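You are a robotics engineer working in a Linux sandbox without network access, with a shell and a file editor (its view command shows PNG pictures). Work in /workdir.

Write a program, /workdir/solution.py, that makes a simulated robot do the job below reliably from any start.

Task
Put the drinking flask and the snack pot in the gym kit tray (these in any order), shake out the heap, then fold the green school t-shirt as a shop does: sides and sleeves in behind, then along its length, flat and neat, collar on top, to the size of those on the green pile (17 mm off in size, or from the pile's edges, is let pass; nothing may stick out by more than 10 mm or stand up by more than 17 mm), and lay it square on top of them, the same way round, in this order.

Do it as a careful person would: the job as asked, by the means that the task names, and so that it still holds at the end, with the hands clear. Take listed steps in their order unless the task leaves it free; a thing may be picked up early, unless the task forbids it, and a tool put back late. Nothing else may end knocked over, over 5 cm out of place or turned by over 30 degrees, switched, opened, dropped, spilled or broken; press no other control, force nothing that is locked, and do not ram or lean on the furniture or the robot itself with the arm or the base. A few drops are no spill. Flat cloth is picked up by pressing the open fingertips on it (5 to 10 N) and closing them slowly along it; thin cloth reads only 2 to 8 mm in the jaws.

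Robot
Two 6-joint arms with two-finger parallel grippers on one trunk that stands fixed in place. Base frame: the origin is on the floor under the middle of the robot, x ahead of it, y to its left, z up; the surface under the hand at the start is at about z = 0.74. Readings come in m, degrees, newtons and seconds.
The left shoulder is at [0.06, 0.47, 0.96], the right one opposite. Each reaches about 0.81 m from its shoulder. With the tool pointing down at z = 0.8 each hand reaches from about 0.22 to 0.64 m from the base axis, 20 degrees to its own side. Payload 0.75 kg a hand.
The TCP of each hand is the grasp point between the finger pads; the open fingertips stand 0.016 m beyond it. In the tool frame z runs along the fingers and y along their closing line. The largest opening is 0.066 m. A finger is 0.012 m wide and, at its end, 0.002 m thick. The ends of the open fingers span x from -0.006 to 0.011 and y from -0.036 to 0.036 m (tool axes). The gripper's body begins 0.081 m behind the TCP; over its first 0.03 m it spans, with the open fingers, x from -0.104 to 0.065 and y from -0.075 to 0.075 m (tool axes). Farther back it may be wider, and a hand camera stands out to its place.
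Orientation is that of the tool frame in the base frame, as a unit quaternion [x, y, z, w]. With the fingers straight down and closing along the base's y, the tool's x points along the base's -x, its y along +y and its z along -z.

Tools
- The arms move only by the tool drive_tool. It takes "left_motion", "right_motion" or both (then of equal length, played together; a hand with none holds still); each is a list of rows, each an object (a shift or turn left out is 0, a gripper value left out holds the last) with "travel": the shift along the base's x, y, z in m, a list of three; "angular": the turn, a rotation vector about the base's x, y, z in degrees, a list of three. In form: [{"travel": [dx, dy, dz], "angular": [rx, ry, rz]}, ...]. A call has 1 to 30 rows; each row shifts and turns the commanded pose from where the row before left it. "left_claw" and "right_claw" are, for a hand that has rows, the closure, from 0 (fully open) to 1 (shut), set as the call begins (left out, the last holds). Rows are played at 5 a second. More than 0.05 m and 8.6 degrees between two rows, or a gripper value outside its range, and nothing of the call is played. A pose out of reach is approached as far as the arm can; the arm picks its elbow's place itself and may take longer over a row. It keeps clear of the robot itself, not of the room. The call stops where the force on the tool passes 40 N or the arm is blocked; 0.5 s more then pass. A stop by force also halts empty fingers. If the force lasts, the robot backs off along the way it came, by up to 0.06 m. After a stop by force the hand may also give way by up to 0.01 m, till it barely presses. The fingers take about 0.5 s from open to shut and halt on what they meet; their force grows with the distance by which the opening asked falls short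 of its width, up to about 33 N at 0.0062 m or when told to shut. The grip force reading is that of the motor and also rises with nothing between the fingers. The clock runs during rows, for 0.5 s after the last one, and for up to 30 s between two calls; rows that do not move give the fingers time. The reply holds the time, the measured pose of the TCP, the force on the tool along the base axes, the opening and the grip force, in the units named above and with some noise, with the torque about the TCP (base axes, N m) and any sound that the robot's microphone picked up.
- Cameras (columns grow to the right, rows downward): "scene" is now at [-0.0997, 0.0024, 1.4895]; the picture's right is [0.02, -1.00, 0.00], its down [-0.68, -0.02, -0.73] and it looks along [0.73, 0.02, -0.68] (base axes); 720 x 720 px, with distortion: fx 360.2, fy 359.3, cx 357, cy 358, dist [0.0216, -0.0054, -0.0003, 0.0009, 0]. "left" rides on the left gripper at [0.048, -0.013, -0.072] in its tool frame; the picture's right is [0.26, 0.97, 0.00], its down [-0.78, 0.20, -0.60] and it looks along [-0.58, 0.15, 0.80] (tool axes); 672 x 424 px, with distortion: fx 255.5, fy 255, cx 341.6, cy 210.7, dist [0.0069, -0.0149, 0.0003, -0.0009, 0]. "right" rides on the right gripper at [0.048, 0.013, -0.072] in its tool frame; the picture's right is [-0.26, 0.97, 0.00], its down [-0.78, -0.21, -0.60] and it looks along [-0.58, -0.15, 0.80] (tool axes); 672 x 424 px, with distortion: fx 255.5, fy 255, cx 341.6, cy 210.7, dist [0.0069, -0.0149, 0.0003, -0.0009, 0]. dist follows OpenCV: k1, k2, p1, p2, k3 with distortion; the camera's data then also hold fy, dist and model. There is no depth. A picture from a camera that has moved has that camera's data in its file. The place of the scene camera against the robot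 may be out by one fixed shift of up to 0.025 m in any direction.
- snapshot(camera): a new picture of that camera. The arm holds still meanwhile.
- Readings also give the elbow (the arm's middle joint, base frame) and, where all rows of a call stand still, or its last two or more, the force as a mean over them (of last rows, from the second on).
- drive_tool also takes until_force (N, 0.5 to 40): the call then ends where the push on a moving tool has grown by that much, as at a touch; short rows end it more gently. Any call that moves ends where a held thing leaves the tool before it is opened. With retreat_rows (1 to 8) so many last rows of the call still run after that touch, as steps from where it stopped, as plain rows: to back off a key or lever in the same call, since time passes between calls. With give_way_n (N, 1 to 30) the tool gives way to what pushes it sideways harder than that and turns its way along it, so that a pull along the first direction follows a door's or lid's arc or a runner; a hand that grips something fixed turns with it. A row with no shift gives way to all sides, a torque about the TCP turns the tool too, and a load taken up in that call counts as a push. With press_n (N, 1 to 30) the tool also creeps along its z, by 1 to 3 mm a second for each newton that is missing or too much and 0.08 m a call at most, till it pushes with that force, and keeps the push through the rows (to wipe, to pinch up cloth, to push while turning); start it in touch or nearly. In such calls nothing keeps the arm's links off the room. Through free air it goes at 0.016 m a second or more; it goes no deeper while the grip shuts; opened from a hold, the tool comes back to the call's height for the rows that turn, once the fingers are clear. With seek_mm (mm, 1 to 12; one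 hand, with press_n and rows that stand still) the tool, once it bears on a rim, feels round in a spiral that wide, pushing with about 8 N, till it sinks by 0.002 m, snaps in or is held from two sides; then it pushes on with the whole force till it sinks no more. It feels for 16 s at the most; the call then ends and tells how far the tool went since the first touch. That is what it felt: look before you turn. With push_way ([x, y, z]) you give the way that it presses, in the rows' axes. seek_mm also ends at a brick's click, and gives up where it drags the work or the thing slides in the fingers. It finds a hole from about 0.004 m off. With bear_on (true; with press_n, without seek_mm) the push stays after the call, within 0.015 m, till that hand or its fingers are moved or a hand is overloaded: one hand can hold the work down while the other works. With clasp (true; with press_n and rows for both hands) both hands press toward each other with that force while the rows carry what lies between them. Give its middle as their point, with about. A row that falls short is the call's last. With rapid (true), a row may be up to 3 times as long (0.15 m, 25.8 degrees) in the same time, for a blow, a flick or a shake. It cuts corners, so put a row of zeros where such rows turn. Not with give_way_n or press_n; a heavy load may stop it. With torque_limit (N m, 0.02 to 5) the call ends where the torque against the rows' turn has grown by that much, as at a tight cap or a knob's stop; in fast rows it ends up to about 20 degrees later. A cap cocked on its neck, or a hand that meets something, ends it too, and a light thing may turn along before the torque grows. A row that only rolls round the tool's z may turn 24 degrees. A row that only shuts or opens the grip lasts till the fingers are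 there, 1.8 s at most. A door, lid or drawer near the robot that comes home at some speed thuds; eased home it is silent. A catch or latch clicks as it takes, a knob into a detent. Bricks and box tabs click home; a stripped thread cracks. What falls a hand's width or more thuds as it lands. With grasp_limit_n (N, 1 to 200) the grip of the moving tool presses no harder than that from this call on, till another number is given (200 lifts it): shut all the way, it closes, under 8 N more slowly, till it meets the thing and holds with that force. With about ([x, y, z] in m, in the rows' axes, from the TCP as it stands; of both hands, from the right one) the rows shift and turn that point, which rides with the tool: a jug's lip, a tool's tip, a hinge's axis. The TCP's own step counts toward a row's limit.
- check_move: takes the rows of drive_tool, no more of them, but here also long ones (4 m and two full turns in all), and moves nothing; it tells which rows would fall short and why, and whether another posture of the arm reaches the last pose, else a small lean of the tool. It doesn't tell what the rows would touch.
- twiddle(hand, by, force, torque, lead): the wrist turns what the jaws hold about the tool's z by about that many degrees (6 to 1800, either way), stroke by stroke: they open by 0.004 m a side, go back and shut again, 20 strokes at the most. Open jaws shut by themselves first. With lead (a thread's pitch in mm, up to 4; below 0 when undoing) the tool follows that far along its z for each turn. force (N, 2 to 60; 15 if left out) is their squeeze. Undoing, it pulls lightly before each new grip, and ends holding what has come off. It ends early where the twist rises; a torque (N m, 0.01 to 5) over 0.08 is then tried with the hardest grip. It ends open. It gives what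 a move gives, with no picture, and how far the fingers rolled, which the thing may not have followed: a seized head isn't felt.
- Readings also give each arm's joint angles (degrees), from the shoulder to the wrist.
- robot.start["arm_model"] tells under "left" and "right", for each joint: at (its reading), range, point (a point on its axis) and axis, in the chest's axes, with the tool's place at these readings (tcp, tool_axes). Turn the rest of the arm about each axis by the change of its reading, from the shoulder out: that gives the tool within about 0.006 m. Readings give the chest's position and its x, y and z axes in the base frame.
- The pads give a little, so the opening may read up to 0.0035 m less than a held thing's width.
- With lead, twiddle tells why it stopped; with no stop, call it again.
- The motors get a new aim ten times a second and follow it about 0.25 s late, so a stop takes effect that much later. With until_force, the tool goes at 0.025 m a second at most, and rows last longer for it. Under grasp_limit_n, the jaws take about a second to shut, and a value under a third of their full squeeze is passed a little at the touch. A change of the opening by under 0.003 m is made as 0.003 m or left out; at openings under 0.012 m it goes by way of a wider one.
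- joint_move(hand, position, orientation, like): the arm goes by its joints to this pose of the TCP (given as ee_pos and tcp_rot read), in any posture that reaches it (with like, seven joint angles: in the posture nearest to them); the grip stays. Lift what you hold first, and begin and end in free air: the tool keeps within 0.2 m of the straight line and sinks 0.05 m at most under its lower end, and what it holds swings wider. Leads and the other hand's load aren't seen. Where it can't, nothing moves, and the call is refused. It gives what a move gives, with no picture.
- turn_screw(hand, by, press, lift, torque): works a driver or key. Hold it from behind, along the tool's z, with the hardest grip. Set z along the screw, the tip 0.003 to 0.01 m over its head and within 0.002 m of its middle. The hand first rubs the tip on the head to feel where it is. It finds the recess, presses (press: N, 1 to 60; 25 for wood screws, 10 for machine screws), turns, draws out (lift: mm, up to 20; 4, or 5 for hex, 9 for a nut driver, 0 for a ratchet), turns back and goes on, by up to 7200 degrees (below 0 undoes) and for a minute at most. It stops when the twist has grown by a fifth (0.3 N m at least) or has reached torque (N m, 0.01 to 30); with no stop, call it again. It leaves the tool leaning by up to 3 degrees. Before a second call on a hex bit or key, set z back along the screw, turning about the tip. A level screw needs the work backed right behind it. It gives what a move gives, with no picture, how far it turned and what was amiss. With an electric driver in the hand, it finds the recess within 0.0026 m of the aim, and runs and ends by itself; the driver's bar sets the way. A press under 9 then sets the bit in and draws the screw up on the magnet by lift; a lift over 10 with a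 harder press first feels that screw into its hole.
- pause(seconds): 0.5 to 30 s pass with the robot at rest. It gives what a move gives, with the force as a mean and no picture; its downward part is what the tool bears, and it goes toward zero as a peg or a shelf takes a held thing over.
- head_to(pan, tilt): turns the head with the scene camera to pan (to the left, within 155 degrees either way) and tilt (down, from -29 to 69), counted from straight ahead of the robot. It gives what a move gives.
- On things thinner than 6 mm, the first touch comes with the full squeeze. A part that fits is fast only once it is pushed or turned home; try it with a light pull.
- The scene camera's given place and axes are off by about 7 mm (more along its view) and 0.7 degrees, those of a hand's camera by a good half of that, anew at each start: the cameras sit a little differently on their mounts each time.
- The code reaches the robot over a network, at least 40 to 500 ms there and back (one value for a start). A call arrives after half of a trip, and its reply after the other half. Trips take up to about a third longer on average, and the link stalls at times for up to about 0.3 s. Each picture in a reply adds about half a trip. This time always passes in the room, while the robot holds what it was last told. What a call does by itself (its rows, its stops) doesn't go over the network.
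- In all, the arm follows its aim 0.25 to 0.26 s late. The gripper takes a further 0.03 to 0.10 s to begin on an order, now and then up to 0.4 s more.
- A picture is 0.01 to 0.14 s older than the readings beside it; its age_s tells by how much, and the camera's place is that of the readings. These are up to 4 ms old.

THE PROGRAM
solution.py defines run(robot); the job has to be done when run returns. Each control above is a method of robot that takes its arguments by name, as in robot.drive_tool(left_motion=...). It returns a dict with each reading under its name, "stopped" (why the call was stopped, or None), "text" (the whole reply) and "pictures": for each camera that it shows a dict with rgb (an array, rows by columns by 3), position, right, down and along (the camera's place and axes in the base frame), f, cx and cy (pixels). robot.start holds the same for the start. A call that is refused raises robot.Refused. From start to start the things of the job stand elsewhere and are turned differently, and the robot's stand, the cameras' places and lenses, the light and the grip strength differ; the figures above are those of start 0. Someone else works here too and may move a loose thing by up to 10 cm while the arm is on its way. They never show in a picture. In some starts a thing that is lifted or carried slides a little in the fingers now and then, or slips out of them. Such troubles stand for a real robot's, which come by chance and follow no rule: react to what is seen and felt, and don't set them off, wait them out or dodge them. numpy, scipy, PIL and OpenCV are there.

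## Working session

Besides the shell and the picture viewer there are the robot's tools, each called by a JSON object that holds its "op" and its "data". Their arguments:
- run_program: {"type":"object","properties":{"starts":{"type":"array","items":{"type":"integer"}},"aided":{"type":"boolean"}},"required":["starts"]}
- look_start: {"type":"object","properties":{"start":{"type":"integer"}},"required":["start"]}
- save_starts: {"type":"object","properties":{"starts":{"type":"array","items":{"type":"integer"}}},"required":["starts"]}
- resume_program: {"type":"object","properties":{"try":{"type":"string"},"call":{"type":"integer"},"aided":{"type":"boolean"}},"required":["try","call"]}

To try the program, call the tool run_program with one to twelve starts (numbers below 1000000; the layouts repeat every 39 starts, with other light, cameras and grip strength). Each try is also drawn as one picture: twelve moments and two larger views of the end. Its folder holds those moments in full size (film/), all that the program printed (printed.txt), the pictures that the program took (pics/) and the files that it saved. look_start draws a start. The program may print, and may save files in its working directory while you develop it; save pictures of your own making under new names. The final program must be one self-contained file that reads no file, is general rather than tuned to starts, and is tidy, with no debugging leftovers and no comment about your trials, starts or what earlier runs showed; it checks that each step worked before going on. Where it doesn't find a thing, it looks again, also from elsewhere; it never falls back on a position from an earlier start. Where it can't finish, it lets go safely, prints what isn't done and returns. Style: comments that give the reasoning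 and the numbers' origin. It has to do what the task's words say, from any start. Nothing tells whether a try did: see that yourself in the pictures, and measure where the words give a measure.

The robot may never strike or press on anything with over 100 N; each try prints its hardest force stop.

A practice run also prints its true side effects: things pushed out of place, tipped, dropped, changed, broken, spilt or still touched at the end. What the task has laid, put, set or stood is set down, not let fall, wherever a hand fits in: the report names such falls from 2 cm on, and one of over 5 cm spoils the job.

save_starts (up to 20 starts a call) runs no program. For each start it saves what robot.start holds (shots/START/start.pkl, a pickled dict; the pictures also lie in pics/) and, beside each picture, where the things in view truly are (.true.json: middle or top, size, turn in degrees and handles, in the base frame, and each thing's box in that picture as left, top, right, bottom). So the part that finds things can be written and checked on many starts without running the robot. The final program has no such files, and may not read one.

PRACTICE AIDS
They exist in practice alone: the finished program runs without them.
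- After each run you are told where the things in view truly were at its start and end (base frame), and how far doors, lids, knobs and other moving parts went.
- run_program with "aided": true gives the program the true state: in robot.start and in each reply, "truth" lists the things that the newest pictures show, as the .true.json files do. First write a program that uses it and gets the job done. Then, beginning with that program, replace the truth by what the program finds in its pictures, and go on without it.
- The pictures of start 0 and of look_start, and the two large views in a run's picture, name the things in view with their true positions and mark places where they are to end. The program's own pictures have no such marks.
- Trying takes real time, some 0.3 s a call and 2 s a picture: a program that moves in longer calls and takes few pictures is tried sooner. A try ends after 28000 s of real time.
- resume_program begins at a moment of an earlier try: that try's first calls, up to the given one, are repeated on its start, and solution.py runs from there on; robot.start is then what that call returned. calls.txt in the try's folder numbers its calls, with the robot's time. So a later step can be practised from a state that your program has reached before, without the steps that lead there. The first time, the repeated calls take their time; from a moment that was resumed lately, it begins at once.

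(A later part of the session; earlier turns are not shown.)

```bash
cd /workdir/dev; cat motion.py camera.py
```

```text
import math

import cv2
import numpy as np
from scipy import ndimage, optimize
from scipy.spatial.transform import Rotation

# ----------------------------------------------------------------------------------------------
# The arms
# ----------------------------------------------------------------------------------------------
HANDS = ("left", "right")
SIDE = {"left": 1.0, "right": -1.0}
OTHER = {"left": "right", "right": "left"}
SHOULDER = {hand: np.array([0.06, 0.47 * SIDE[hand], 0.96]) for hand in HANDS}
UPPER_ARM, FOREARM, WRIST_TO_TCP = 0.3059, 0.300, 0.200     # link lengths from arm_model
TCP_TO_TIP = 0.016
TABLE = 0.74
UP = np.array([0.0, 0.0, 1.0])
FINGERS_DOWN = Rotation.from_quat([0, 1, 0, 0])


class Trouble(Exception):
    """A step went wrong in a way that its caller has to deal with."""


def unit(v):
    return np.asarray(v, float) / max(np.linalg.norm(v), 1e-9)


def way(degrees):
    return np.array([math.cos(math.radians(degrees)), math.sin(math.radians(degrees))])


def bearing(v):
    return math.degrees(math.atan2(v[1], v[0]))


def wrap(degrees, period=360.0):
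    return (degrees + period / 2) % period - period / 2


def at(xy, height):
    """The point so high above the table."""
    return np.array([xy[0], xy[1], TABLE + height])


def leaning(lean, towards):
    """The turn that swings hanging fingers by `lean` degrees towards that bearing."""
    return Rotation.from_rotvec([*(way(towards - 90) * lean), 0], degrees=True)


def tool(yaw=0.0, lean=0.0, towards=None):
    """Fingers down, closing across the bearing `yaw`, then leant (by default towards `yaw`)."""
    return (leaning(lean, yaw if towards is None else towards)
            * Rotation.from_euler("z", yaw, degrees=True) * FINGERS_DOWN)


def yaw_of(turn):
    return bearing(turn.apply((0, 1, 0))) - 90


def outwards(hand, point):
    return bearing(np.asarray(point)[:2] - SHOULDER[hand][:2])


def posture(hand, tip, turn):
    """Inverse kinematics: the wrist's distance from the shoulder, then the angles of the shoulder and
    of the wrist's three joints."""
    wrist = tip - turn.apply(UP) * (WRIST_TO_TCP + TCP_TO_TIP) - SHOULDER[hand]
    span = np.clip(np.linalg.norm(wrist), 0.1, UPPER_ARM + FOREARM - 0.001)
    rise = math.atan2(math.hypot(wrist[0], wrist[1]), wrist[2])
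    upper = rise - math.acos((UPPER_ARM ** 2 + span ** 2 - FOREARM ** 2) / (2 * UPPER_ARM * span))
    fore = rise + math.acos((FOREARM ** 2 + span ** 2 - UPPER_ARM ** 2) / (2 * FOREARM * span))
    axes = (Rotation.from_euler("ZY", [math.atan2(wrist[1], wrist[0]), fore]).inv() * turn).as_matrix()
    roll, spin = bearing(axes[:2, 2]), bearing((-axes[2, 0], axes[2, 1]))
    # The upper arm stands 11.3 degrees ahead of the shoulder's reading.
    return span, math.degrees(upper) - 11.3, roll, bearing((axes[2, 2], math.hypot(*axes[:2, 2]))), spin


def reachable(hand, tip, turn):
    """Keeps off the joints' ends (70, 126 and 175 degrees) and the two singular postures. Close to full
    stretch, 0.606 m, the joints' friction reads as tens of newtons at the tool."""
    span, shoulder, roll, pitch, spin = posture(hand, tip, turn)
    return 0.2 < span < 0.588 and shoulder < 69 and 14 < pitch < 122 and abs(roll) < 130 and abs(spin) < 168


def within_reach(hand, tip, turn):
    """`turn`, leant from or to the shoulder by as little as lets the arm get there; else None."""
    towards = outwards(hand, tip)
    for lean in sorted(range(-40, 111, 2), key=abs):
        if reachable(hand, tip, leaning(lean, towards) * turn):
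            short = lean - 2 * np.sign(lean)
            while abs(lean - short) > 0.3:
                middle = (short + lean) / 2
                if reachable(hand, tip, leaning(middle, towards) * turn):
                    lean = middle
                else:
                    short = middle
            return leaning(lean, towards) * turn
    return None


def blend(first, second, share):
    return Rotation.from_rotvec((second * first.inv()).as_rotvec() * share) * first


class Arms:
    """Moves the fingertips through way points. A way point is (tip, turn); None keeps either."""

    def __init__(self, robot):
        self.robot = robot
        self.reply = robot.start if "left_ee_pos" in robot.start else robot.pause(seconds=0.5)
        self.aim, self.wish = {}, {}
        self.offset = {hand: np.zeros(3) for hand in HANDS}     # from the readings to the truth
        for hand in HANDS:
            self.take_over(hand)

    def take_over(self, hand):
        """After a stop the robot's commanded pose is the measured one."""
        self.aim[hand] = (self.tip(hand), self.turn(hand))
        self.wish[hand] = self.turn(hand)

    def turn(self, hand):
        return Rotation.from_quat(self.reply[hand + "_tcp_rot"])

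    def tip(self, hand):
        return self.reply[hand + "_ee_pos"] + self.offset[hand] + self.turn(hand).apply(UP) * TCP_TO_TIP

    def opening(self, hand):
        return self.reply[hand + "_width"]

    def plan(self, paths, speed, rows, rapid):
        """The poses of all rows, five a second; the hands pass their way points together."""
        factor = 3 if rapid else 1
        longest, widest = min(speed * 0.2, 0.046 * factor), 8.4 * factor
        poses = {hand: [self.aim[hand]] for hand in paths}
        wish = {hand: self.wish[hand] for hand in paths}
        for leg in range(max(map(len, paths.values()))):
            ends = {}
            for hand, path in paths.items():
                tip, turn = path[leg] if leg < len(path) else (None, None)
                ends[hand] = (poses[hand][-1][0] if tip is None else np.asarray(tip, float),
                              wish[hand] if turn is None else turn)
            count = max(rows[leg] if leg < len(rows) else 1, *(
                math.ceil(np.linalg.norm(ends[hand][0] - poses[hand][-1][0]) / longest - 1e-6)
                for hand in paths))
            while True:
                steps = {hand: self.leg(hand, poses[hand][-1][0], wish[hand], *ends[hand], count)
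                         for hand in paths}
                sharpest = max(math.degrees((b[1] * a[1].inv()).magnitude()) for hand in paths
                               for a, b in zip([poses[hand][-1]] + steps[hand], steps[hand]))
                if sharpest <= widest:
                    break
                count = math.ceil(count * min(sharpest / widest, 30) + 0.01)
                if count > 120:
                    raise Trouble("no smooth way for the wrist")
            for hand in paths:
                poses[hand] += steps[hand]
                wish[hand] = ends[hand][1]
        return poses, wish

    def leg(self, hand, tip, turn, end_tip, end_turn, count):
        steps = []
        for share in np.arange(1, count + 1) / count:
            point = tip + (end_tip - tip) * share
            pose = within_reach(hand, point, blend(turn, end_turn, share))
            if pose is None:
                raise Trouble(f"the {hand} hand cannot reach {np.round(point, 3)}")
            steps.append((point, pose))
        return steps

    def move(self, paths, speed=0.23, rows=(), claw=None, **options):
        """Plays the paths ({hand: way points}); `rows` are the least rows for each leg.
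        Returns why the robot stopped short, or None."""
        poses, wish = self.plan(paths, speed, rows, options.get("rapid", False))
        motions = {}
        for hand in paths:
            tcp = [tip - turn.apply(UP) * TCP_TO_TIP for tip, turn in poses[hand]]
            turns = [turn for _, turn in poses[hand]]
            motions[hand] = [
                {"travel": (tcp[i + 1] - tcp[i]).tolist(),
                 "angular": (turns[i + 1] * turns[i].inv()).as_rotvec(degrees=True).tolist()}
                for i in range(len(tcp) - 1)]
            closure = claw.get(hand) if isinstance(claw, dict) else claw
            if closure is not None:
                options[hand + "_claw"] = closure
        for first in range(0, len(motions[hand]), 30):
            try:
                self.reply = self.robot.drive_tool(
                    **{hand + "_motion": motions[hand][first:first + 30] for hand in paths}, **options)
            except self.robot.Refused as refusal:
                raise Trouble(f"a move was refused: {refusal}") from refusal
            stop = self.reply["stopped"] or ("out of reach" if "out of reach" in self.reply["text"] else None)
            if stop:
                for hand in paths:
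                    self.take_over(hand)
                return stop
        for hand in paths:
            self.aim[hand], self.wish[hand] = poses[hand][-1], wish[hand]
        return None

    def picture(self, camera):
        return self.robot.snapshot(camera=camera)["pictures"][camera]


# ----------------------------------------------------------------------------------------------
# The cameras
# ----------------------------------------------------------------------------------------------
class View:
    """A picture with its camera. `fix` corrects the camera's place (m) and its aim (rad)."""

    def __init__(self, picture, fix=(0.0,) * 6):
        self.picture = picture
        self.rgb = picture["rgb"]
        self.place = np.array(picture["position"], float) + fix[:3]
        given = Rotation.from_matrix(np.array([picture[key] for key in ("right", "down", "along")]).T)
        self.axes = (Rotation.from_rotvec(fix[3:]) * given).as_matrix()
        self.focal = np.array([picture["f"], picture.get("fy", picture["f"])])
        self.centre = np.array([picture["cx"], picture["cy"]])
        self.dist = np.array(picture.get("dist", np.zeros(5)), float)

    def pixel(self, points):
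        local = (np.asarray(points, float) - self.place) @ self.axes
        depth = np.maximum(local[..., 2], 1e-3)
        x, y = local[..., 0] / depth, local[..., 1] / depth
        k1, k2, p1, p2, k3 = self.dist
        square = np.minimum(x * x + y * y, 3.0)     # the lens model holds inside the picture only
        radial = 1 + square * (k1 + square * (k2 + square * k3))
        return np.stack([x * radial + 2 * p1 * x * y + p2 * (square + 2 * x * x),
                         y * radial + 2 * p2 * x * y + p1 * (square + 2 * y * y)], -1) * self.focal + self.centre

    def ray(self, pixels):
        flat = ((np.asarray(pixels, float) - self.centre) / self.focal).reshape(-1, 1, 2)
        flat = cv2.undistortPoints(flat, np.eye(3), self.dist).reshape(-1, 2)
        return (np.c_[flat, np.ones(len(flat))] @ self.axes.T).reshape(*np.shape(pixels)[:-1], 3)

    def on_plane(self, pixels, height):
        """x and y of what these pixels show, if it is so high above the table."""
        rays = self.ray(pixels)
        return self.place[:2] + rays[..., :2] * (TABLE + height - self.place[2]) / rays[..., 2:]

    def sample(self, image, points):
        pixels = self.pixel(points).astype(np.float32)
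        return cv2.remap(image, pixels[..., 0], pixels[..., 1], cv2.INTER_LINEAR)


def finger_fit(view, tip, turn, opening, side, shifts):
    """How well one open finger, a dark wedge against the table, fits at each shift in the picture."""
    def darkness(along, beyond):
        along, beyond = np.broadcast_arrays(np.atleast_1d(along), beyond)
        points = tip + turn.apply(np.c_[np.full(along.size, FINGER_EDGE), side * (opening / 2 + beyond), along])
        spots = view.pixel(points)[None] + shifts[:, None]
        return ndimage.map_coordinates(dark, [spots[..., 1], spots[..., 0]], order=1).mean(1)

    grey = cv2.cvtColor(view.rgb, cv2.COLOR_RGB2GRAY).astype(np.float32)
    column, row = np.round(view.pixel(tip)).astype(int)
    bright = np.percentile(grey[max(row - 30, 0):row + 30, max(column - 40, 0):column + 40], 70)
    dark = np.clip((0.85 - grey / bright) / 0.65, 0, 1)
    back = np.linspace(0.002, 0.022, 6)
    beside = darkness(-back[:4], -0.006) + darkness(-back[:3], 0.010 + 0.6 * back[:3])
    return darkness(-back, 0.001 + 0.2 * back) - beside / 3 - darkness(0.005, np.array([-0.002, 0.001, 0.004])) / 2


FINGER_EDGE = 0.006     # tool x of the finger's edge that faces the head: half its width


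def square(reach, step):
    steps = np.arange(-reach, reach + step / 2, step)
    return np.stack(np.meshgrid(steps, steps), -1).reshape(-1, 2)


def see_fingertips(shots):
    """For each shot (hand, view, tip, turn, opening) that shows both fingers: the hand, the point
    between their ends and its pixel. All are off by about the same shift, that of the camera."""
    shifts = square(30, 1.0)                        # 25 mm, 7 mm and 0.7 degrees, with room to spare
    fits = [ndimage.maximum_filter(finger_fit(*shot[1:], side, shifts).reshape(61, 61), 5)
            for shot in shots for side in (1, -1)]
    shifts = shifts[np.argmax(ndimage.gaussian_filter(sum(fits), 1))] + square(5, 0.25)
    found = []
    for hand, view, tip, turn, opening in shots:
        fits = np.array([finger_fit(view, tip, turn, opening, side, shifts) for side in (1, -1)])
        if fits.max(1).min() > 0.35:
            point = tip + turn.apply((FINGER_EDGE, 0, 0))
            found.append((hand, point, view.pixel(point) + shifts[fits.argmax(1)].mean(0)))
    return found


def finger_gap_offset(view, tip, turn):
    """How far to one side a hand's camera sees the gap between its open fingers, black against the table."""
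    across, edges = np.arange(0, 0.065, 0.0005), []
    for side in (1, -1):
        line = tip + turn.apply(np.c_[0 * across - FINGER_EDGE, across * side, 0 * across - 0.016])
        bright = ndimage.grey_closing(view.sample(view.rgb, line[None])[0].max(1), 11)     # without thin shadows
        edges.append(across[np.argmax(bright < 0.4 * np.median(bright[:40]))])
    return (edges[0] - edges[1]) / 2


def fit_camera(picture, sightings):
    """The correction of the head camera, and of each arm's readings, that puts the fingertips where
    they were seen. Also gives by how many pixels each sighting is missed."""
    hands, points, pixels = (np.array(part) for part in zip(*sightings))
    likely = np.array([0.016] * 3 + [math.radians(0.7)] * 3 + [0.004] * 4)

    def misses(fix):
        offsets = np.where((hands == "left")[:, None], [*fix[6:8], 0], [*fix[8:], 0])
        return View(picture, fix[:6]).pixel(points + offsets) - pixels

    fix = optimize.least_squares(lambda fix: np.r_[misses(fix).ravel(), fix / likely * 0.7], np.zeros(10),
                                 x_scale=likely, loss="soft_l1", f_scale=1.5).x
    return fix[:6], {"left": np.r_[fix[6:8], 0], "right": np.r_[fix[8:], 0]}, np.linalg.norm(misses(fix), axis=1)
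```

```bash
cd /workdir/dev; cat things.py bench.py stow.py
```

```text
# ----------------------------------------------------------------------------------------------
# Finding the solid things
# ----------------------------------------------------------------------------------------------
TABLE_X, TABLE_Y = (0.215, 0.90), (-0.42, 0.52)         # where the middle of a thing can lie
BOARD = 0.006                                           # the board that all but the heap stand on
POT_LONG, POT_WIDE, POT_TALL = 0.064, 0.050, 0.033
FLASK_WIDE, FLASK_TALL, FLASK_BLUE = 0.043, 0.103, 0.068   # blue up to its white cap
TRAY_LONG, TRAY_WIDE, TRAY_TALL, TRAY_FLOOR = 0.150, 0.130, 0.030, 0.004
PILE_LONG, PILE_WIDE, PILE_TALL = 0.214, 0.176, 0.042
PILE_TOP = BOARD + PILE_TALL


def ramp(values, low, high):
    return np.clip((values - low) / (high - low), 0, 1)


def colours(view, balance):
    """Hue (degrees), saturation and brightness, after the table's grey has been made neutral."""
    rgb = cv2.GaussianBlur(view.rgb.astype(np.float32), (0, 0), 0.6) * np.float32(balance.mean() / balance)
    return np.moveaxis(cv2.cvtColor(rgb + 3, cv2.COLOR_RGB2HSV), -1, 0)


def table_grey(view):
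    """The median colour of the pale, bare table."""
    x, y = np.meshgrid(np.linspace(0.25, 0.85, 40), np.linspace(-0.12, 0.48, 40))
    rgb = view.sample(view.rgb, np.stack([x, y, np.full_like(x, TABLE)], -1)).reshape(-1, 3).astype(float)
    bare = rgb.min(1) > np.maximum(0.7 * rgb.max(1), 50)
    return np.median(rgb[bare] if bare.any() else rgb, axis=0)


def bleached(balance):
    """Whether the light is so strong that the table comes out plain white."""
    return balance.min() > 250


def likeness(view, balance, hues, least_saturation, least_chroma):
    """From 0 to 1, how well each pixel fits this colour."""
    hue, saturation, brightness = colours(view, balance)
    hue = hue - 10 * ramp(brightness, 220, 255)     # overexposed, the warm colours turn yellower,
    saturation = saturation * (1 + 1.5 * ramp(brightness, 250, 257) * bleached(balance))    # and all pale
    off = np.abs(wrap(hue - sum(hues) / 2)) - (hues[1] - hues[0]) / 2
    return (ramp(-off, -4, 4) * ramp(saturation, least_saturation - 0.08, least_saturation + 0.08)
            * ramp(saturation * brightness, least_chroma * 0.8, least_chroma * 1.2)).astype(np.float32)


# Hues, least saturation and least chroma, each about halfway between the thing and the board.
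BLUE, ORANGE, YELLOW = ((198, 250), 0.42, 15), ((-5, 25), 0.25, 66), ((28, 70), 0.25, 70)
GREEN = ((105, 186), 0.25, 3)       # overexposed, it turns cyan


def box(long, wide, low, high, radius=0.0):
    return np.array([[*(np.sign(way(angle)) * (long / 2 - radius, wide / 2 - radius) + way(angle) * radius), z]
                     for angle in range(15, 360, 30) for z in (low, high)])


def placed(shape, pose):
    """The points of a shape at the pose (x, y, yaw in degrees), standing on the board."""
    return Rotation.from_euler("z", pose[2], degrees=True).apply(shape) + at(pose, BOARD)


ROUND = np.array([way(angle) * FLASK_WIDE / 2 for angle in range(0, 360, 20)])
SHAPES = {
    "pot": (ORANGE, box(POT_LONG, POT_WIDE, POT_TALL - 0.006, POT_TALL)),
    "flask": (BLUE, np.array([[*rim, z] for rim in ROUND for z in (0, FLASK_BLUE)])),
    "tray": (YELLOW, box(TRAY_LONG, TRAY_WIDE, 0, TRAY_TALL, 0.015)),
    "pile": (GREEN, np.array([[x, y * side, z] for side in (1, -1) for z in (0.012, PILE_TALL - 0.002)
                              for x, y in ((0.102, 0.05), (0.085, 0.088), (-0.092, 0.084), (-0.105, 0.04))])),
}


def outline_fit(view, like, shape, pose, margin):
    """The colour's step across the shape's outline, `margin` pixels to either side, from 0 to 1."""
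    hull = cv2.convexHull(view.pixel(placed(shape, pose)).astype(np.float32))[:, 0].astype(float)
    edges = np.roll(hull, -1, 0) - hull
    lengths = np.linalg.norm(edges, axis=1) + 1e-9
    normals = np.c_[edges[:, 1], -edges[:, 0]] / lengths[:, None]
    spots = hull[:, None] + edges[:, None] * ((np.arange(16) + 0.5) / 16)[:, None]
    offsets = np.array([-1, -0.5, 0.5, 1])
    points = spots + normals[:, None] * offsets[:, None, None, None] * margin
    seen = ndimage.map_coordinates(like, [points[..., 1], points[..., 0]], order=1).mean(2)
    return -np.sign(offsets) @ seen @ lengths / lengths.sum() / 2


def locate(view, balance, name, near, within):
    """The best pose (x, y, yaw) of the named thing around `near`, and how well it fits."""
    colour, shape = SHAPES[name]
    like = likeness(view, balance, *colour)
    cell = 0.004
    x, y = np.meshgrid(np.arange(*TABLE_X, cell), np.arange(*TABLE_Y, cell), indexing="ij")
    plan = view.sample(like, np.stack([x, y, np.full_like(x, TABLE + BOARD + shape[:, 2].mean())], -1))
    # Patches of the thing's size that are full of its colour, with little of it around.
    size = max(int(np.ptp(shape[:, 1]) / cell), 3)
    fill = ndimage.uniform_filter(plan, size) - 0.5 * ndimage.uniform_filter(plan, 2 * size)
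    fill[np.hypot(x - near[0], y - near[1]) > within] = -1
    peaks = np.argwhere(fill == ndimage.maximum_filter(fill, size // 2))
    spots = [(x[i, j], y[i, j]) for i, j in sorted(peaks, key=lambda peak: -fill[tuple(peak)])[:3]]
    per_metre = view.focal[0] / np.linalg.norm(at(spots[0], 0) - view.place)
    yaws = (0,) if name == "flask" else range(-75, 91, 15)
    poses = [np.array([spot[0] + ahead, spot[1], yaw])
             for spot in spots for yaw in yaws for ahead in (-0.012, 0, 0.012)]
    for margin in (0.012, 0.004):
        def misfit(pose):
            # Past the table's edge, the wooden floor would pass for orange.
            return -outline_fit(view, like, shape, pose, margin * per_metre) * (pose[1] > TABLE_Y[0])
        fits = [optimize.minimize(misfit, pose, method="Nelder-Mead", options={
            "initial_simplex": np.vstack([pose, pose + np.diag([margin / 2, margin / 2, 4])]),
            "xatol": 0.05, "fatol": 3e-4, "maxfev": 120}) for pose in sorted(poses, key=misfit)[:4]]
        poses = [fit.x for fit in fits]
    best = min(fits, key=lambda fit: fit.fun)
    return np.array([*best.x[:2], wrap(best.x[2], 180)]), -best.fun


# ----------------------------------------------------------------------------------------------
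# The robot at its table
# ----------------------------------------------------------------------------------------------
PARK = {"left": at((0.33, 0.40), 0.22), "right": at((0.33, -0.42), 0.22)}   # hides nothing from the head
BOARD_SIDE = ((0.52, -0.28), 0.28)      # where the right hand can work: middle and radius
PILE_SIDE = ((0.38, -0.31), 0.15)       # its near part, away from the heap of the same green
FOUND = 0.35                            # least outline fit; things in full view reach 0.5 to 0.9


def closure(opening):
    return 1 - min(opening / 0.066, 1)


class Bench(Arms):
    """The arms together with the head camera, which is calibrated on their own fingertips."""

    def __init__(self, robot):
        super().__init__(robot)
        self.fix, self.balance = np.zeros(6), np.ones(3)       # the head camera's error and colour cast
        self.mount, self.hand_balance = 0.0, np.ones(3)         # the same for the right hand's camera
        self.pile = self.pile_home = None       # its pose now, and before the robot has pushed it

    def look(self):
        return View(self.picture("scene"), self.fix)

    def lag(self, hand):
        """How far the soft arm rests from its command."""
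        return self.tip(hand) - self.aim[hand][0]

    def go(self, paths, **options):
        """A move that has to arrive."""
        stop = self.move(paths, **options)
        if stop:
            raise Trouble(f"a move was stopped: {stop}")

    def spot(self, hand):
        return self.tip(hand)[:2]

    def span(self):
        return np.linalg.norm(self.spot("left") - self.spot("right"))

    def press(self, hands, force, rows, **options):
        """Feels down for what is below. The command creeps on under the tips, by 1 mm for 1.2 N."""
        stop = self.move({hand: [(None, None)] for hand in hands}, rows=[rows],
                         press_n=force, push_way=[0, 0, -1], **options)
        for hand in hands:
            self.aim[hand] = (np.r_[self.aim[hand][0][:2], self.tip(hand)[2] - force / 1200], self.aim[hand][1])
        return stop

    def grip(self, hands, opening, rows=4):
        """The rows move by a hair: in still ones the robot waits up to 5 s on fingers that creep."""
        return self.move({hand: [(self.aim[hand][0] - UP * 0.0011 * (1 - row % 2), None) for row in range(rows)]
                          for hand in hands}, claw=closure(opening))

    def park(self, hands=HANDS):
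        """Straight up off whatever is below, then aside. The way point between them makes a wrist that
        is wound up by half a turn or more go back the way it came."""
        paths = {}
        for hand in hands:
            tip, turn = self.aim[hand]
            above, (_, _, roll, _, spin) = at(tip, max(tip[2] - TABLE, 0.14)), posture(hand, tip, turn)
            unwound = turn * Rotation.from_euler("z", -(roll + spin) / 2, degrees=True)
            paths[hand] = [(above, None), ((above + PARK[hand]) / 2, blend(unwound, tool(), 0.25)), (PARK[hand], tool())]
        self.go(paths, claw=0)

    def calibrate(self):
        """The head camera's data are out by up to 5 cm on the table. The fingertips, held just over
        its bare parts, near and far, tie the picture to the arms."""
        self.reply = self.robot.head_to(pan=0, tilt=45)
        stations = [{"left": (0.29, 0.37), "right": (0.28, -0.10)}, {"left": (0.56, 0.38), "right": (0.47, -0.12)}]
        facing = tool(0, -15)       # leant towards the head, the fingers are seen at full length
        shots = []
        for aside in (0, 0.02, -0.02):
            for station in stations:
                self.go({hand: [(at(self.aim[hand][0], max(self.aim[hand][0][2] - TABLE, 0.15)), None),
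                                (at(np.add(xy, (-abs(aside), aside)), 0.15), facing),
                                (at(np.add(xy, (-abs(aside), aside)), 0.02), None)]
                         for hand, xy in station.items()}, claw=0)
                picture = self.picture("scene")
                shots += [(hand, View(picture), self.tip(hand), self.turn(hand), self.opening(hand)) for hand in HANDS]
            sightings = see_fingertips(shots)
            if len(sightings) >= 4:
                fix, offset, misses = fit_camera(picture, sightings)
                if np.sum(misses < 2) >= 4:
                    self.fix, self.offset, self.balance = fix, offset, table_grey(View(picture, fix))
                    close = self.hand_view()
                    self.hand_balance = table_grey(close)
                    self.mount = finger_gap_offset(close, self.tip("right"), self.turn("right"))
                    for hand in HANDS:
                        self.aim[hand] = (self.aim[hand][0] + offset[hand], self.aim[hand][1])
                    return
        raise Trouble("the head camera does not find the fingertips")

    def hand_view(self):
        """From the right hand. Its camera sits up to a centimetre off its given place."""
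        return View(self.picture("right"), np.r_[self.offset["right"] - self.turn("right").apply((0, self.mount, 0)), 0, 0, 0])

    def find(self, name, view=None, near=BOARD_SIDE, least=FOUND):
        """The pose of a solid thing. What the head misses, hidden or washed out by the light, the right
        hand's camera looks for too. Then the arms move, and both look again."""
        for station in (at((0.50, -0.28), 0.17), PARK["right"], at((0.46, -0.15), 0.2), None):
            view = view or self.look()
            pose, fit = locate(view, self.balance, name, *near)
            if fit > (FOUND if bleached(self.balance) else least):
                return pose
            close = self.hand_view()
            pose, fit = locate(close, self.hand_balance, name, *near)
            if fit > FOUND:
                # That camera's aim is out by some degrees; the tray, seen by both, tells how much.
                (here, first), (there, second) = (locate(*camera, "tray", *BOARD_SIDE)
                                                  for camera in ((view, self.balance), (close, self.hand_balance)))
                agreed = min(first, second) > FOUND and np.linalg.norm(here[:2] - there[:2]) < 0.04
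                return pose + (here - there) * agreed
            if station is not None:
                self.go({hand: [(self.aim[hand][0] + UP * 0.05, None), end]
                         for hand, end in zip(HANDS, ((PARK["left"], tool()), (station, tool(0, 10))))})
            view, near = None, BOARD_SIDE
        raise Trouble(f"the {name} is not to be seen")

    def see_from_hand(self, colour, around):
        """Where the right hand's camera sees the middle of this colour, near the point `around` and on
        its level; None if it doesn't."""
        view = self.hand_view()
        ground = np.asarray(around) + np.c_[square(0.06, 0.002), np.zeros(61 * 61)]
        weights = view.sample(likeness(view, self.hand_balance, *colour), ground[None])[0]
        return weights @ ground / weights.sum() if weights.sum() > 60 else None


# ----------------------------------------------------------------------------------------------
# The flask and the pot go in the tray
# ----------------------------------------------------------------------------------------------
# For each thing: its width in the jaws, the height of the grip, the height of its colour's top, how far
# it can slide down in the fingers and still be held, and its place in the tray (ahead, left). So
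# staggered, the two leave room for the open fingers and neither hides the other from the head. The
# flask is held above its middle, where it hangs upright even if it turns between the pads.
STOWED = {"pot": (POT_WIDE, 0.024, POT_TALL, 0.022, (-0.028, -0.013)),
          "flask": (FLASK_WIDE, 0.071, FLASK_BLUE, 0.048, (0.039, 0.029))}
STOW_LEAN = 22          # lifts the far side of the gripper's body over the flask
OVER_ALL = 0.15         # fingertips this high clear the flask and hide nothing below from the head
RISING_LAG = 0.017      # a rising arm comes to rest about this much below its command
GLIMPSED = 0.15         # least outline fit of a thing that is tipped or half hidden


def turned(offset, yaw):
    return offset[0] * way(yaw) + offset[1] * way(yaw + 90)


def in_tray(pose, tray):
    ahead, left = turned(pose[:2] - tray[:2], -tray[2])
    return abs(ahead) < TRAY_LONG / 2 and abs(left) < TRAY_WIDE / 2


def stow(bench, hand="right"):
    """Ends only when both are seen in the tray, with the hand away."""
    for attempt in range(8):
        bench.park()
        view = bench.look()
        tray = bench.find("tray", view)
        poses = {name: bench.find(name, view, least=GLIMPSED) for name in STOWED}
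        left_out = [name for name in STOWED if not in_tray(poses[name], tray)]
        if not left_out:
            return
        for name in left_out:
            taken = take(bench, hand, name, poses[name])
            if taken:
                set_down(bench, hand, name, *taken)
            back = bench.tip(hand) - bench.turn(hand).apply(UP) * 0.08
            bench.go({hand: [(back, None), (at(back, OVER_ALL + RISING_LAG), None)]}, claw=None if taken else 0)
            if not taken:
                break
    raise Trouble("the flask and the pot are not both in the tray")


def take(bench, hand, name, pose):
    """Grips the thing and returns its pose and the tray's, or None. Both are looked for once more
    from above the thing, as someone may have moved them."""
    width, grip_height, top, _, _ = STOWED[name]
    for attempt in range(4):
        yaw = outwards(hand, pose) if name == "flask" else pose[2]
        turn = within_reach(hand, at(pose, 0.06), tool(yaw, STOW_LEAN))
        if turn is None:
            raise Trouble(f"the {name} is out of reach")
        along, across = turn.apply(UP), turn.apply((0, 1, 0))
        tip = at(pose, BOARD + grip_height) + along * TCP_TO_TIP
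        above = tip + along * (TABLE + OVER_ALL - tip[2]) / along[2]
        bench.go({hand: [(above, turn)]}, claw=0)
        view = bench.look()
        before, pose, tray = pose, bench.find(name, view, least=GLIMPSED), bench.find("tray", view)
        if (np.linalg.norm(pose[:2] - before[:2]) < 0.012 and np.allclose(bench.aim[hand][0], above)
                and (name == "flask" or abs(wrap(pose[2] - yaw, 180)) < 10)):
            break
    else:
        return None
    tip[:2] += pose[:2] - before[:2]
    # The fingers pass the thing by 8 mm a side, so the hand's camera lines them up from just above it.
    close = tip + along * (TABLE + BOARD + top + 0.018 - tip[2]) / along[2]
    if bench.move({hand: [(close - bench.lag(hand) * (1, 1, 0), None)]}, speed=0.15):
        return None
    seen = bench.see_from_hand(SHAPES[name][0], at(pose, BOARD + top - (0.02 if name == "flask" else 0)))
    if seen is None:
        return None
    tip += across * ((seen - tip) @ across)
    aside = across * ((tip - bench.tip(hand)) @ across)
    stop = bench.move({hand: [(bench.aim[hand][0] + aside, None), (tip - bench.lag(hand) * (1, 1, 0), None)]}, speed=0.08)
    off = bench.tip(hand) - tip
    if stop or off[2] > 0.012 or abs(off @ across) > 0.008:       # a finger has landed on it
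        return None
    bench.grip([hand], 0, rows=6)
    return (pose, tray) if abs(bench.opening(hand) - width) < 0.007 else None


def set_down(bench, hand, name, pose, tray):
    """Carries the held thing over the wall, high enough even if it slides, and stands it in its place."""
    width, _, top, slide, place = STOWED[name]
    gripped, turn, lift = bench.tip(hand), bench.aim[hand][1], TRAY_TALL + slide + 0.005

    def lost(path, speed=0.12):
        """After any other stop it is still held, and has to be set down before the fingers open."""
        return bench.move({hand: path}, speed=speed) and bench.opening(hand) < width - 0.02

    if lost([(gripped + UP * (lift + RISING_LAG), None)]):
        return
    high = gripped[2] + lift - bench.lag(hand)[2]
    for attempt in range(3):
        if name == "pot":
            turn = Rotation.from_euler("z", tray[2] - yaw_of(turn), degrees=True) * turn
        spot = tray[:2] + turned(place, tray[2]) + gripped[:2] - pose[:2]
        if lost([(np.r_[bench.aim[hand][0][:2], high], None), (np.r_[spot, high], turn)]):
            return
        # The hand hides much of the tray now, so only a clear sight of it elsewhere counts.
        seen, fit = locate(bench.look(), bench.balance, "tray", tray, 0.13)
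        if fit < FOUND or np.linalg.norm(seen[:2] - tray[:2]) < 0.012:
            break
        tray = seen
    # How low it hangs is not known, so it goes down by feel from where it could first touch.
    if lost([(np.r_[spot, gripped[2] + TRAY_FLOOR + slide], None)], 0.08):
        return
    for attempt in range(5):
        before = bench.tip(hand)[2]
        bench.press([hand], 3, rows=8)
        if before - bench.tip(hand)[2] < 0.004 or bench.tip(hand)[2] < gripped[2] + TRAY_FLOOR + 0.002:
            break
    bench.grip([hand], width + 0.013)
```

```bash
cd /workdir/dev; cat cloth.py handle.py
```

```text
# ----------------------------------------------------------------------------------------------
# Seeing the shirt
# ----------------------------------------------------------------------------------------------
CELL = 0.002
PLAN = np.stack(np.meshgrid(np.arange(0.19, 0.93, CELL), np.arange(-0.46, 0.52, CELL), indexing="ij"), -1)


def from_plan(cells):
    return PLAN[0, 0] + np.asarray(cells, float) * CELL


def to_plan(points):
    return (np.asarray(points, float) - PLAN[0, 0]) / CELL


def resampled(ring, step):
    """Evenly spaced points round a closed outline."""
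    ring = np.vstack([ring, ring[:1]])
    run = np.r_[0, np.cumsum(np.linalg.norm(np.diff(ring, axis=0), axis=1))]
    return np.stack([np.interp(np.arange(0, run[-1], step), run, part) for part in ring.T], -1)


# The flat shirt, measured in the head's picture: (up from the hem, to the left of the middle line).
# Hem corner, armpit, the sleeve's two corners, shoulder and the neck's point.
HALF = np.array([(0, 0.154), (0.24, 0.158), (0.232, 0.198), (0.322, 0.255), (0.376, 0.147), (0.42, 0.051)])
SHIRT_LONG = HALF[-1, 0]
EDGE = resampled(np.vstack([HALF, (0.40, 0), HALF[::-1] * (1, -1)]), 0.004)
# The corners that it is handled by, each with a point 3 cm in along the corner's bisector.
CORNERS = {(name, side): np.array([tip, tip + 0.03 * way(inwards)]) * (1, side) for side in (1, -1)
           for name, tip, inwards in (("hem", HALF[0], -45), ("sleeve", HALF[3], -105))}


def printed(green, rgb):
    """The yellow sun and the white letters: holes in the green that hold far more red than it does."""
    cloth = green > 0.5
    red = rgb[..., 0].astype(float)
    return ndimage.binary_fill_holes(cloth) & ~cloth & (red > min(2 * np.median(np.r_[red[cloth], 0]) + 20, 235))


class Cloth:
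    """The shirt as the head sees it, drawn from straight above as if it were `height` thick."""

    def __init__(self, view, balance, pile, height, on_pile=False):
        """The pile is blanked out; with `on_pile`, all but the pile and 10 cm around it."""
        ground, margin = np.dstack([PLAN, np.full(PLAN.shape[:2], TABLE + height)]), 0.2 if on_pile else 0.02
        hull = cv2.convexHull(view.pixel(placed(box(PILE_LONG + margin, PILE_WIDE + margin, 0, PILE_TALL), pile)).astype(np.int32))
        green = likeness(view, balance, *GREEN)
        green *= cv2.fillConvexPoly(np.zeros_like(green), hull, 1) == on_pile
        self.view, green = view, view.sample(green, ground)
        parts, count = ndimage.label(ndimage.binary_closing(green > 0.5, iterations=2))
        sizes = np.bincount(parts.ravel(), minlength=2)[1:]
        self.mask = ndimage.binary_fill_holes(parts == 1 + np.argmax(sizes))
        self.area = self.mask.sum() * CELL ** 2
        if self.area < 0.008:
            raise Trouble("the shirt is not to be seen")
        self.points = PLAN[self.mask]
        self.outside = (ndimage.distance_transform_edt(~self.mask) - ndimage.distance_transform_edt(self.mask)) * CELL
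        self.middle = self.points.mean(0)
        self.print = PLAN[printed(green, view.sample(view.rgb, ground)) & self.mask]
        outline = max(cv2.findContours(self.mask.astype(np.uint8), cv2.RETR_EXTERNAL, cv2.CHAIN_APPROX_NONE)[0], key=len)
        self.outline = resampled(ndimage.gaussian_filter1d(from_plan(outline[:, 0, ::-1]), 1.5, axis=0, mode="wrap"), CELL)

    def inwards(self, point, radius=0.04):
        """From a point of the outline into the cloth."""
        return unit(self.points[np.linalg.norm(self.points - point, axis=1) < radius].mean(0) - point)

    def corners(self, radius=0.04):
        """The outline's points where the cloth fills under 140 degrees of a circle round them."""
        disc = cv2.getStructuringElement(cv2.MORPH_ELLIPSE, (2 * round(radius / CELL) + 1,) * 2).astype(np.float32)
        filled = cv2.filter2D(self.mask.astype(np.float32), -1, disc / disc.sum())
        angles = 360 * ndimage.map_coordinates(filled, to_plan(self.outline).T, order=1)
        sharpest = (angles == ndimage.minimum_filter1d(angles, 31, mode="wrap")) & (angles < 140)
        return self.outline[sharpest], angles[sharpest]

    def tips(self, point):
        """The outline's points that lie farther from `point` than their neighbours, farthest first."""
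        far = np.linalg.norm(self.outline - point, axis=1)
        peaks = np.flatnonzero(far == ndimage.maximum_filter1d(far, 41, mode="wrap"))
        return self.outline[peaks[np.argsort(-far[peaks])]]

    def corner_near(self, tip, inner):
        """The outline's corner that is expected at `tip`, pointing away from `inner`; or None."""
        near = self.outline[np.linalg.norm(self.outline - tip, axis=1) < 0.035]
        return near[np.argmax(near @ (tip - inner))] if len(near) else None

    def pose_from_grips(self, left, right):
        """Laid down from two grips, the shirt lies doubled along the line between them. The pair of
        points on its edge that best explains the outline tells which part lies where. Returns
        the pose of the part that reaches farthest towards the robot, and the mean misfit."""
        span, across = np.linalg.norm(left - right), unit(left - right)
        bins = np.arange(0.07, span - 0.04, 0.01)

        def free_edge(points, start, line):
            edge = np.zeros(len(bins) + 1)
            np.maximum.at(edge, np.digitize((points - start) @ line, bins), np.abs(beside(points, start, line)))
            return edge[1:-1]

        def misfit(pair):
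            line = unit(pair[0] - pair[1])
            gaps = free_edge(EDGE, pair.mean(0) - line * span / 2, line) - seen
            # The crease may have rolled by some 2 cm either way.
            return np.minimum(np.abs(gaps - np.clip(np.median(gaps), -0.02, 0.03)), 0.03).mean()

        seen = free_edge(self.points, right, across)
        grips = np.array([point + unit((0.22, 0) - point) * 0.018 for point in EDGE[::2]])
        pairs = [np.array([first, second]) for first in grips[grips[:, 1] >= 0] for second in grips
                 if -0.025 < np.linalg.norm(first - second) - min(span, 0.48) < 0.05]
        pair = min(pairs, key=misfit)
        error, depths = misfit(pair), beside(EDGE, pair[1], unit(pair[0] - pair[1]))
        if depths.max() > -depths.min():
            pair = pair * (1, -1)
        yaw = bearing(across) - bearing(pair[0] - pair[1])
        pose = np.r_[(left + right) / 2 - turned(pair.mean(0), yaw), yaw]
        return self.fit(pose, EDGE[beside(on_shirt(pose, EDGE), right, across) < -0.06]), error

    def gaps(self, points):
        """How far these points lie outside the cloth."""
        return ndimage.map_coordinates(self.outside, to_plan(points).T, order=1, mode="nearest")

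    def fit(self, pose, edge=EDGE):
        """The pose near this one that lays these points of the flat shirt's edge on the outline."""
        for scale in (0.02, 0.005):
            pose = pose + optimize.least_squares(lambda step: self.gaps(on_shirt(pose + step, edge)), np.zeros(3),
                                                 loss="cauchy", f_scale=scale, x_scale=(0.01, 0.01, 3)).x
        return pose

    def nearest(self, point):
        return self.outline[np.argmin(np.linalg.norm(self.outline - point, axis=1))]

    def sides(self, pose, stations):
        """How far the cloth reaches to the right and left of the pose's line, at each station along it."""
        along, aside = in_shirt(pose, self.points).T
        bands = [aside[np.abs(along - station) < 0.012] for station in stations]
        return np.array([(band.min(), band.max()) if len(band) else (0, 0) for band in bands]) + (-CELL / 2, CELL / 2)

    def rear(self, pose):
        """Where along the pose's line the cloth begins. A corner that stands up seems to lie farther off,
        so the middle one of five measures counts."""
        along, aside = in_shirt(pose, self.points).T
        return np.median([np.min(along[np.abs(aside - band) < 0.01], initial=along.mean())
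                          for band in np.linspace(-0.06, 0.06, 5)]) - CELL / 2

    def oblong(self, yaw):
        """The shirt with its sides folded in, its collar roughly towards `yaw`: the pose of the middle of
        its straight end, its length, and its widths from that end to the collar."""
        pose = np.r_[self.middle, yaw]
        for _ in range(3):
            first, last = self.rear(pose), np.percentile(in_shirt(pose, self.points)[:, 0], 99.9)
            stations = np.linspace(first + 0.04, last - 0.04, 7)
            sides = self.sides(pose, stations)
            slope, aside = np.polyfit(stations - first, sides.mean(1), 1)
            pose = np.r_[on_shirt(pose, (first, aside)), pose[2] + math.degrees(slope)]
        return pose, last - first, sides[:, 1] - sides[:, 0]

    def bulge(self, pose, length):
        """By how much anything sticks out of the straight line along either side."""
        stations = np.linspace(0.03, length - 0.035, 12)
        sides = self.sides(pose, stations) * (-1, 1)
        return np.max(sides - np.c_[stations, np.ones(12)] @ np.polyfit(stations, sides, 1))


def beside(points, start, line):
    """How far the points lie to the right of this line."""
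    return (points - start) @ (line[1], -line[0])


def on_shirt(pose, points):
    """Where points of the flat shirt lie; its pose is the middle of the hem and the collar's bearing."""
    return pose[:2] + np.asarray(points) @ np.array([way(pose[2]), way(pose[2] + 90)])


def in_shirt(pose, points):
    return (np.asarray(points)[..., :2] - pose[:2]) @ np.array([way(pose[2]), way(pose[2] + 90)]).T


def from_other_end(pose, length):
    return np.r_[on_shirt(pose, (length, 0)), wrap(pose[2] + 180)]


def see_shirt(bench, height=0.005):
    return Cloth(bench.look(), bench.balance, bench.pile, height)


def see_sun(view, balance, near, height):
    """The middle of the sun on the chest, within 4 cm of `near`; or None. Strong light bleaches its yellow,
    so it is known as a disc, 52 mm across, that holds more red than the cloth beside and beyond it."""
    def patch(reach):
        ahead, aside = np.arange(-0.024 - reach, 0.0365 + reach, 0.001), np.arange(-0.036 - reach, 0.0365 + reach, 0.001)
        return np.stack(np.meshgrid(ahead, aside, indexing="ij"), -1)

    disc, around = ramp(-np.linalg.norm(patch(0), axis=2), -0.028, -0.024), patch(0.04) + near
    ground = np.dstack([around, np.full(around.shape[:2], TABLE + height)])
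    red = view.sample(view.rgb, ground)[..., 0].astype(np.float32)
    cloth = view.sample(likeness(view, balance, *GREEN), ground) > 0.5
    if not cloth.any():
        return None
    # A dark gripper in the way must count neither as sun nor as cloth.
    red[~cloth] = np.maximum(red[~cloth], (np.median(red[cloth]) + np.percentile(red, 99)) / 2)
    fits = cv2.matchTemplate(red, disc.astype(np.float32), cv2.TM_CCOEFF_NORMED)
    log('  sun', round(float(fits.max()), 2))  #dbg
    if fits.max() < 0.65:       # in full view it fits by 0.9, half hidden by 0.75
        return None
    return near - 0.04 + np.array(np.unravel_index(fits.argmax(), fits.shape)) * 0.001


def see_pile(bench, height):
    """The top of the pile, if it is so high, and the pose of its print: the sun's middle, and the
    bearing square to the letters. That tells of the top shirt alone, where the outline mixes them all."""
    top = Cloth(bench.look(), bench.balance, bench.pile, height, on_pile=True)
    sun = None
    if len(top.print) > 400:        # of 1450 cells
        sun = see_sun(top.view, bench.balance, top.print.mean(0) + way(bench.pile[2]) * 0.033, height)
    if sun is None:
        raise Trouble("no print shows on top of the pile")
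    letters = top.print[np.linalg.norm(top.print - sun, axis=1) > 0.032]
    if len(letters) < 200:
        raise Trouble("the letters on top of the pile are hidden")
    return top, np.r_[sun, wrap(bearing(np.linalg.eigh(np.cov(letters.T))[1][:, 0]), 180)]


# ----------------------------------------------------------------------------------------------
# Handling cloth
# ----------------------------------------------------------------------------------------------
NEAR_EDGE = 0.25        # nearer than this, an upright gripper would meet the robot's own platform
PINCH_REACH = 0.70      # from the shoulder; farther out the fingers lean too much for a firm pinch
HOLDS, FIRM = 0.0008, 0.0015    # empty jaws read 0, a pinch of front and back together 1.9 mm or more
PINCH, INSET = 0.04, 0.016      # the opening for a pinch, and how far in from the edge its middle lies
ASIDE = {"left": (0.33, 0.36), "right": (0.33, -0.32)}      # from here the hands hide none of the shirt
WIDEST = 0.495          # between two grips: the shirt's diagonal, less what the fingers take
# The hands' stations (x, height) that hang the shirt up, and that lay it with its lower end near or far.
HANG = (0.42, 0.46)
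LAY_NEAR = [(0.26, 0.42), (0.28, 0.32), (0.37, 0.18), (0.49, 0.07), (0.605, 0.012)]
LAY_FAR = [(0.63, 0.42), (0.61, 0.32), (0.52, 0.18), (0.40, 0.07), (0.28, 0.012)]


def in_reach(hand, xy):
    return xy[0] > NEAR_EDGE and np.linalg.norm(xy - SHOULDER[hand][:2]) < PINCH_REACH


def pinch_turn(hand, xy, yaw):
    """The tool's turn for a pinch: both fingertips level, closing as nearly across `yaw` as the
    reach allows."""
    out = outwards(hand, xy)
    options = [(abs(wrap(out + aside - yaw, 180)) + 0.2 * abs(aside) + lean + 2 * max(lean - 30, 0), out + aside, lean)
               for aside in range(-90, 91, 6) for lean in range(0, 51, 2)]
    for _, yaw, lean in sorted(options):
        if xy[0] > NEAR_EDGE + 0.002 * lean * way(yaw)[0]:
            turn = tool(yaw, lean)
            if all(reachable(hand, at(xy, height), turn) for height in (-0.01, 0.02)):
                return turn
    raise Trouble("the cloth is out of reach")


def press_on(bench, poses, opening, floor, force):
    """Presses the open fingertips on the cloth. poses: {hand: (xy, turn)}."""
    bench.go({hand: [(at(bench.aim[hand][0], max(bench.aim[hand][0][2] - TABLE, 0.07)), None),
                     (at(xy, floor + 0.09), turn), (at(xy, floor + 0.03), None)] for hand, (xy, turn) in poses.items()},
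             claw=closure(opening))
    # The tips touch at a reading up to 7 mm off the table's height, so the last bit goes by feel.
    bench.move({hand: [(at(xy, floor + 0.008) - bench.lag(hand), None)] for hand, (xy, _) in poses.items()}, speed=0.06)
    bench.press(poses, force, rows=5)


def shut(bench, hands, rows=3):
    """Returns the hands that then hold cloth."""
    for attempt in range(3):
        bench.grip(hands, 0, rows)
        if all(bench.opening(hand) < 0.02 for hand in hands):
            break
    return [hand for hand in holding(bench, hands) if bench.opening(hand) > FIRM]


def take_hold(bench, grips, opening=PINCH):
    """Pinches the cloth's edge. grips: {hand: (point on the edge, way inwards, the tool's turn or just its
    yaw)}. A wider opening takes a deeper bite. A hand that gets too little tries again: wider, harder and
    farther in."""
    for attempt in range(3):
        poses = {}
        for hand, (point, inwards, turn) in grips.items():
            spot = point + inwards * (INSET + (opening - PINCH) / 3 + 0.006 * attempt)
            poses[hand] = (spot, turn if isinstance(turn, Rotation) else pinch_turn(hand, spot, turn))
        press_on(bench, poses, opening + 0.005 * attempt, 0, 5.5 + attempt)
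        got = shut(bench, grips, rows=6)
        grips = {hand: grip for hand, grip in grips.items() if hand not in got}
        if not grips:
            return
        log('MISSED', list(grips))  #dbg
        bench.move({hand: [(bench.tip(hand) + UP * 0.02, None)] for hand in grips})     # pressed down, fingers jam
        let_go(bench, grips)
    raise Trouble("the fingers get no hold of the cloth")


def tip_grip(cloth, point):
    inwards = cloth.inwards(point)
    return point, inwards, bearing(inwards)


def holding(bench, hands=HANDS):
    return [hand for hand in hands if HOLDS < bench.opening(hand) < 0.025]


def carry(bench, paths, **options):
    """A move at whose end all its hands must still hold the cloth."""
    bench.go(paths, **options)
    if len(holding(bench, paths)) < len(paths):
        raise Trouble("the shirt has slipped from the fingers")


def let_go(bench, hands, opening=0.03):
    for attempt in range(4):            # a gripper may start late
        hands = [hand for hand in hands if bench.opening(hand) < opening - 0.004]
        if hands:
            bench.grip(hands, opening + 0.001 * attempt, rows=3)


def wipe_off(bench, ways, ends, rise=0.02):
    """The fingers open a little and leave sideways, which lays down the cloth that stood between them."""
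    let_go(bench, HANDS, 0.016)
    bench.go({hand: [(bench.aim[hand][0] + np.r_[ways[hand] * 0.025, height], None) for height in (rise, 0.08)] + [ends[hand]]
              for hand in HANDS})


def aloft(hand, xy, height, yaw=None):
    """A way point whose tool leans outwards the more the higher and farther it is, which keeps the
    wrist bent by some 35 degrees and the elbow well short of straight."""
    lean = 115 * height + 120 * max(np.linalg.norm(xy - SHOULDER[hand][:2]) - 0.52, 0)
    return at(xy, height), tool(outwards(hand, xy) if yaw is None else yaw, lean, outwards(hand, xy))


def abreast(ys, stations, yaws=None):
    """Paths through the stations (x, height) that keep each hand at its y."""
    return {hand: [aloft(hand, (x, ys[hand]), height, yaws and yaws[hand]) for x, height in stations] for hand in HANDS}


def lift(bench, paths):
    carry(bench, {hand: [(bench.aim[hand][0] + UP * 0.09, None)] + path for hand, path in paths.items()})


def shake(bench, ends, times=1):
    """Jerks the hanging shirt down and up again, to the way points {hand: end}."""
    carry(bench, {hand: [(tip - UP * 0.1, turn), (None, None), (tip, None), (None, None)] * times
                  for hand, (tip, turn) in ends.items()}, speed=0.7, rapid=True)


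def see_hanging(bench):
    """How far the middle of the cloth's upper edge hangs below the hands, and whether its print shows."""
    view, right = bench.look(), bench.tip("right")
    green = likeness(view, bench.balance, *GREEN)

    def sheet(shares, drops):
        share, drop = np.meshgrid(shares, drops)
        return right + (bench.tip("left") - right) * share[..., None] - UP * drop[..., None]

    cloth = ndimage.uniform_filter(view.sample(green, sheet(np.linspace(0.3, 0.7, 50), np.arange(0, 0.22, 0.005))), 5) > 0.55
    whole = sheet(np.linspace(-0.1, 1.1, 200), np.arange(-0.05, 0.4, 0.002))
    marks = printed(view.sample(green, whole), view.sample(view.rgb, whole)).sum()      # 1100 or more, or next to none
    log('  marks', marks)  #dbg
    return np.percentile(cloth.argmax(0), 70) * 0.005, marks > 400


def hang_taut(bench, right_y, yaws=None):
    """Both hands lift the shirt and shake it out. The pull is far too small to be felt, so they part
    by the slack that the sag of its upper edge shows. Returns the y of each hand, and whether the
    shirt's front faces the robot."""
    ys = {"right": right_y, "left": right_y + bench.span() + 0.01}
    lift(bench, abreast(ys, [HANG], yaws))
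    for attempt in range(4):
        shake(bench, {hand: path[0] for hand, path in abreast(ys, [HANG], yaws).items()})
        (sag, facing), span = see_hanging(bench), ys["left"] - right_y
        log('SAG', round(sag, 3), 'span', round(span, 3))  #dbg
        if sag < 0.018 or span > WIDEST - 0.005:
            break
        ys["left"] += min(2.4 * sag ** 2 / span + 0.005, 0.06, WIDEST - span)     # a sagging rope's slack
    return ys, facing


def spread(bench, paths):
    """Swings the hanging shirt out, so that its lower end lands first, and draws it flat."""
    carry(bench, paths, speed=0.7, rows=[2, 2, 2, 3, 4], rapid=True)
```

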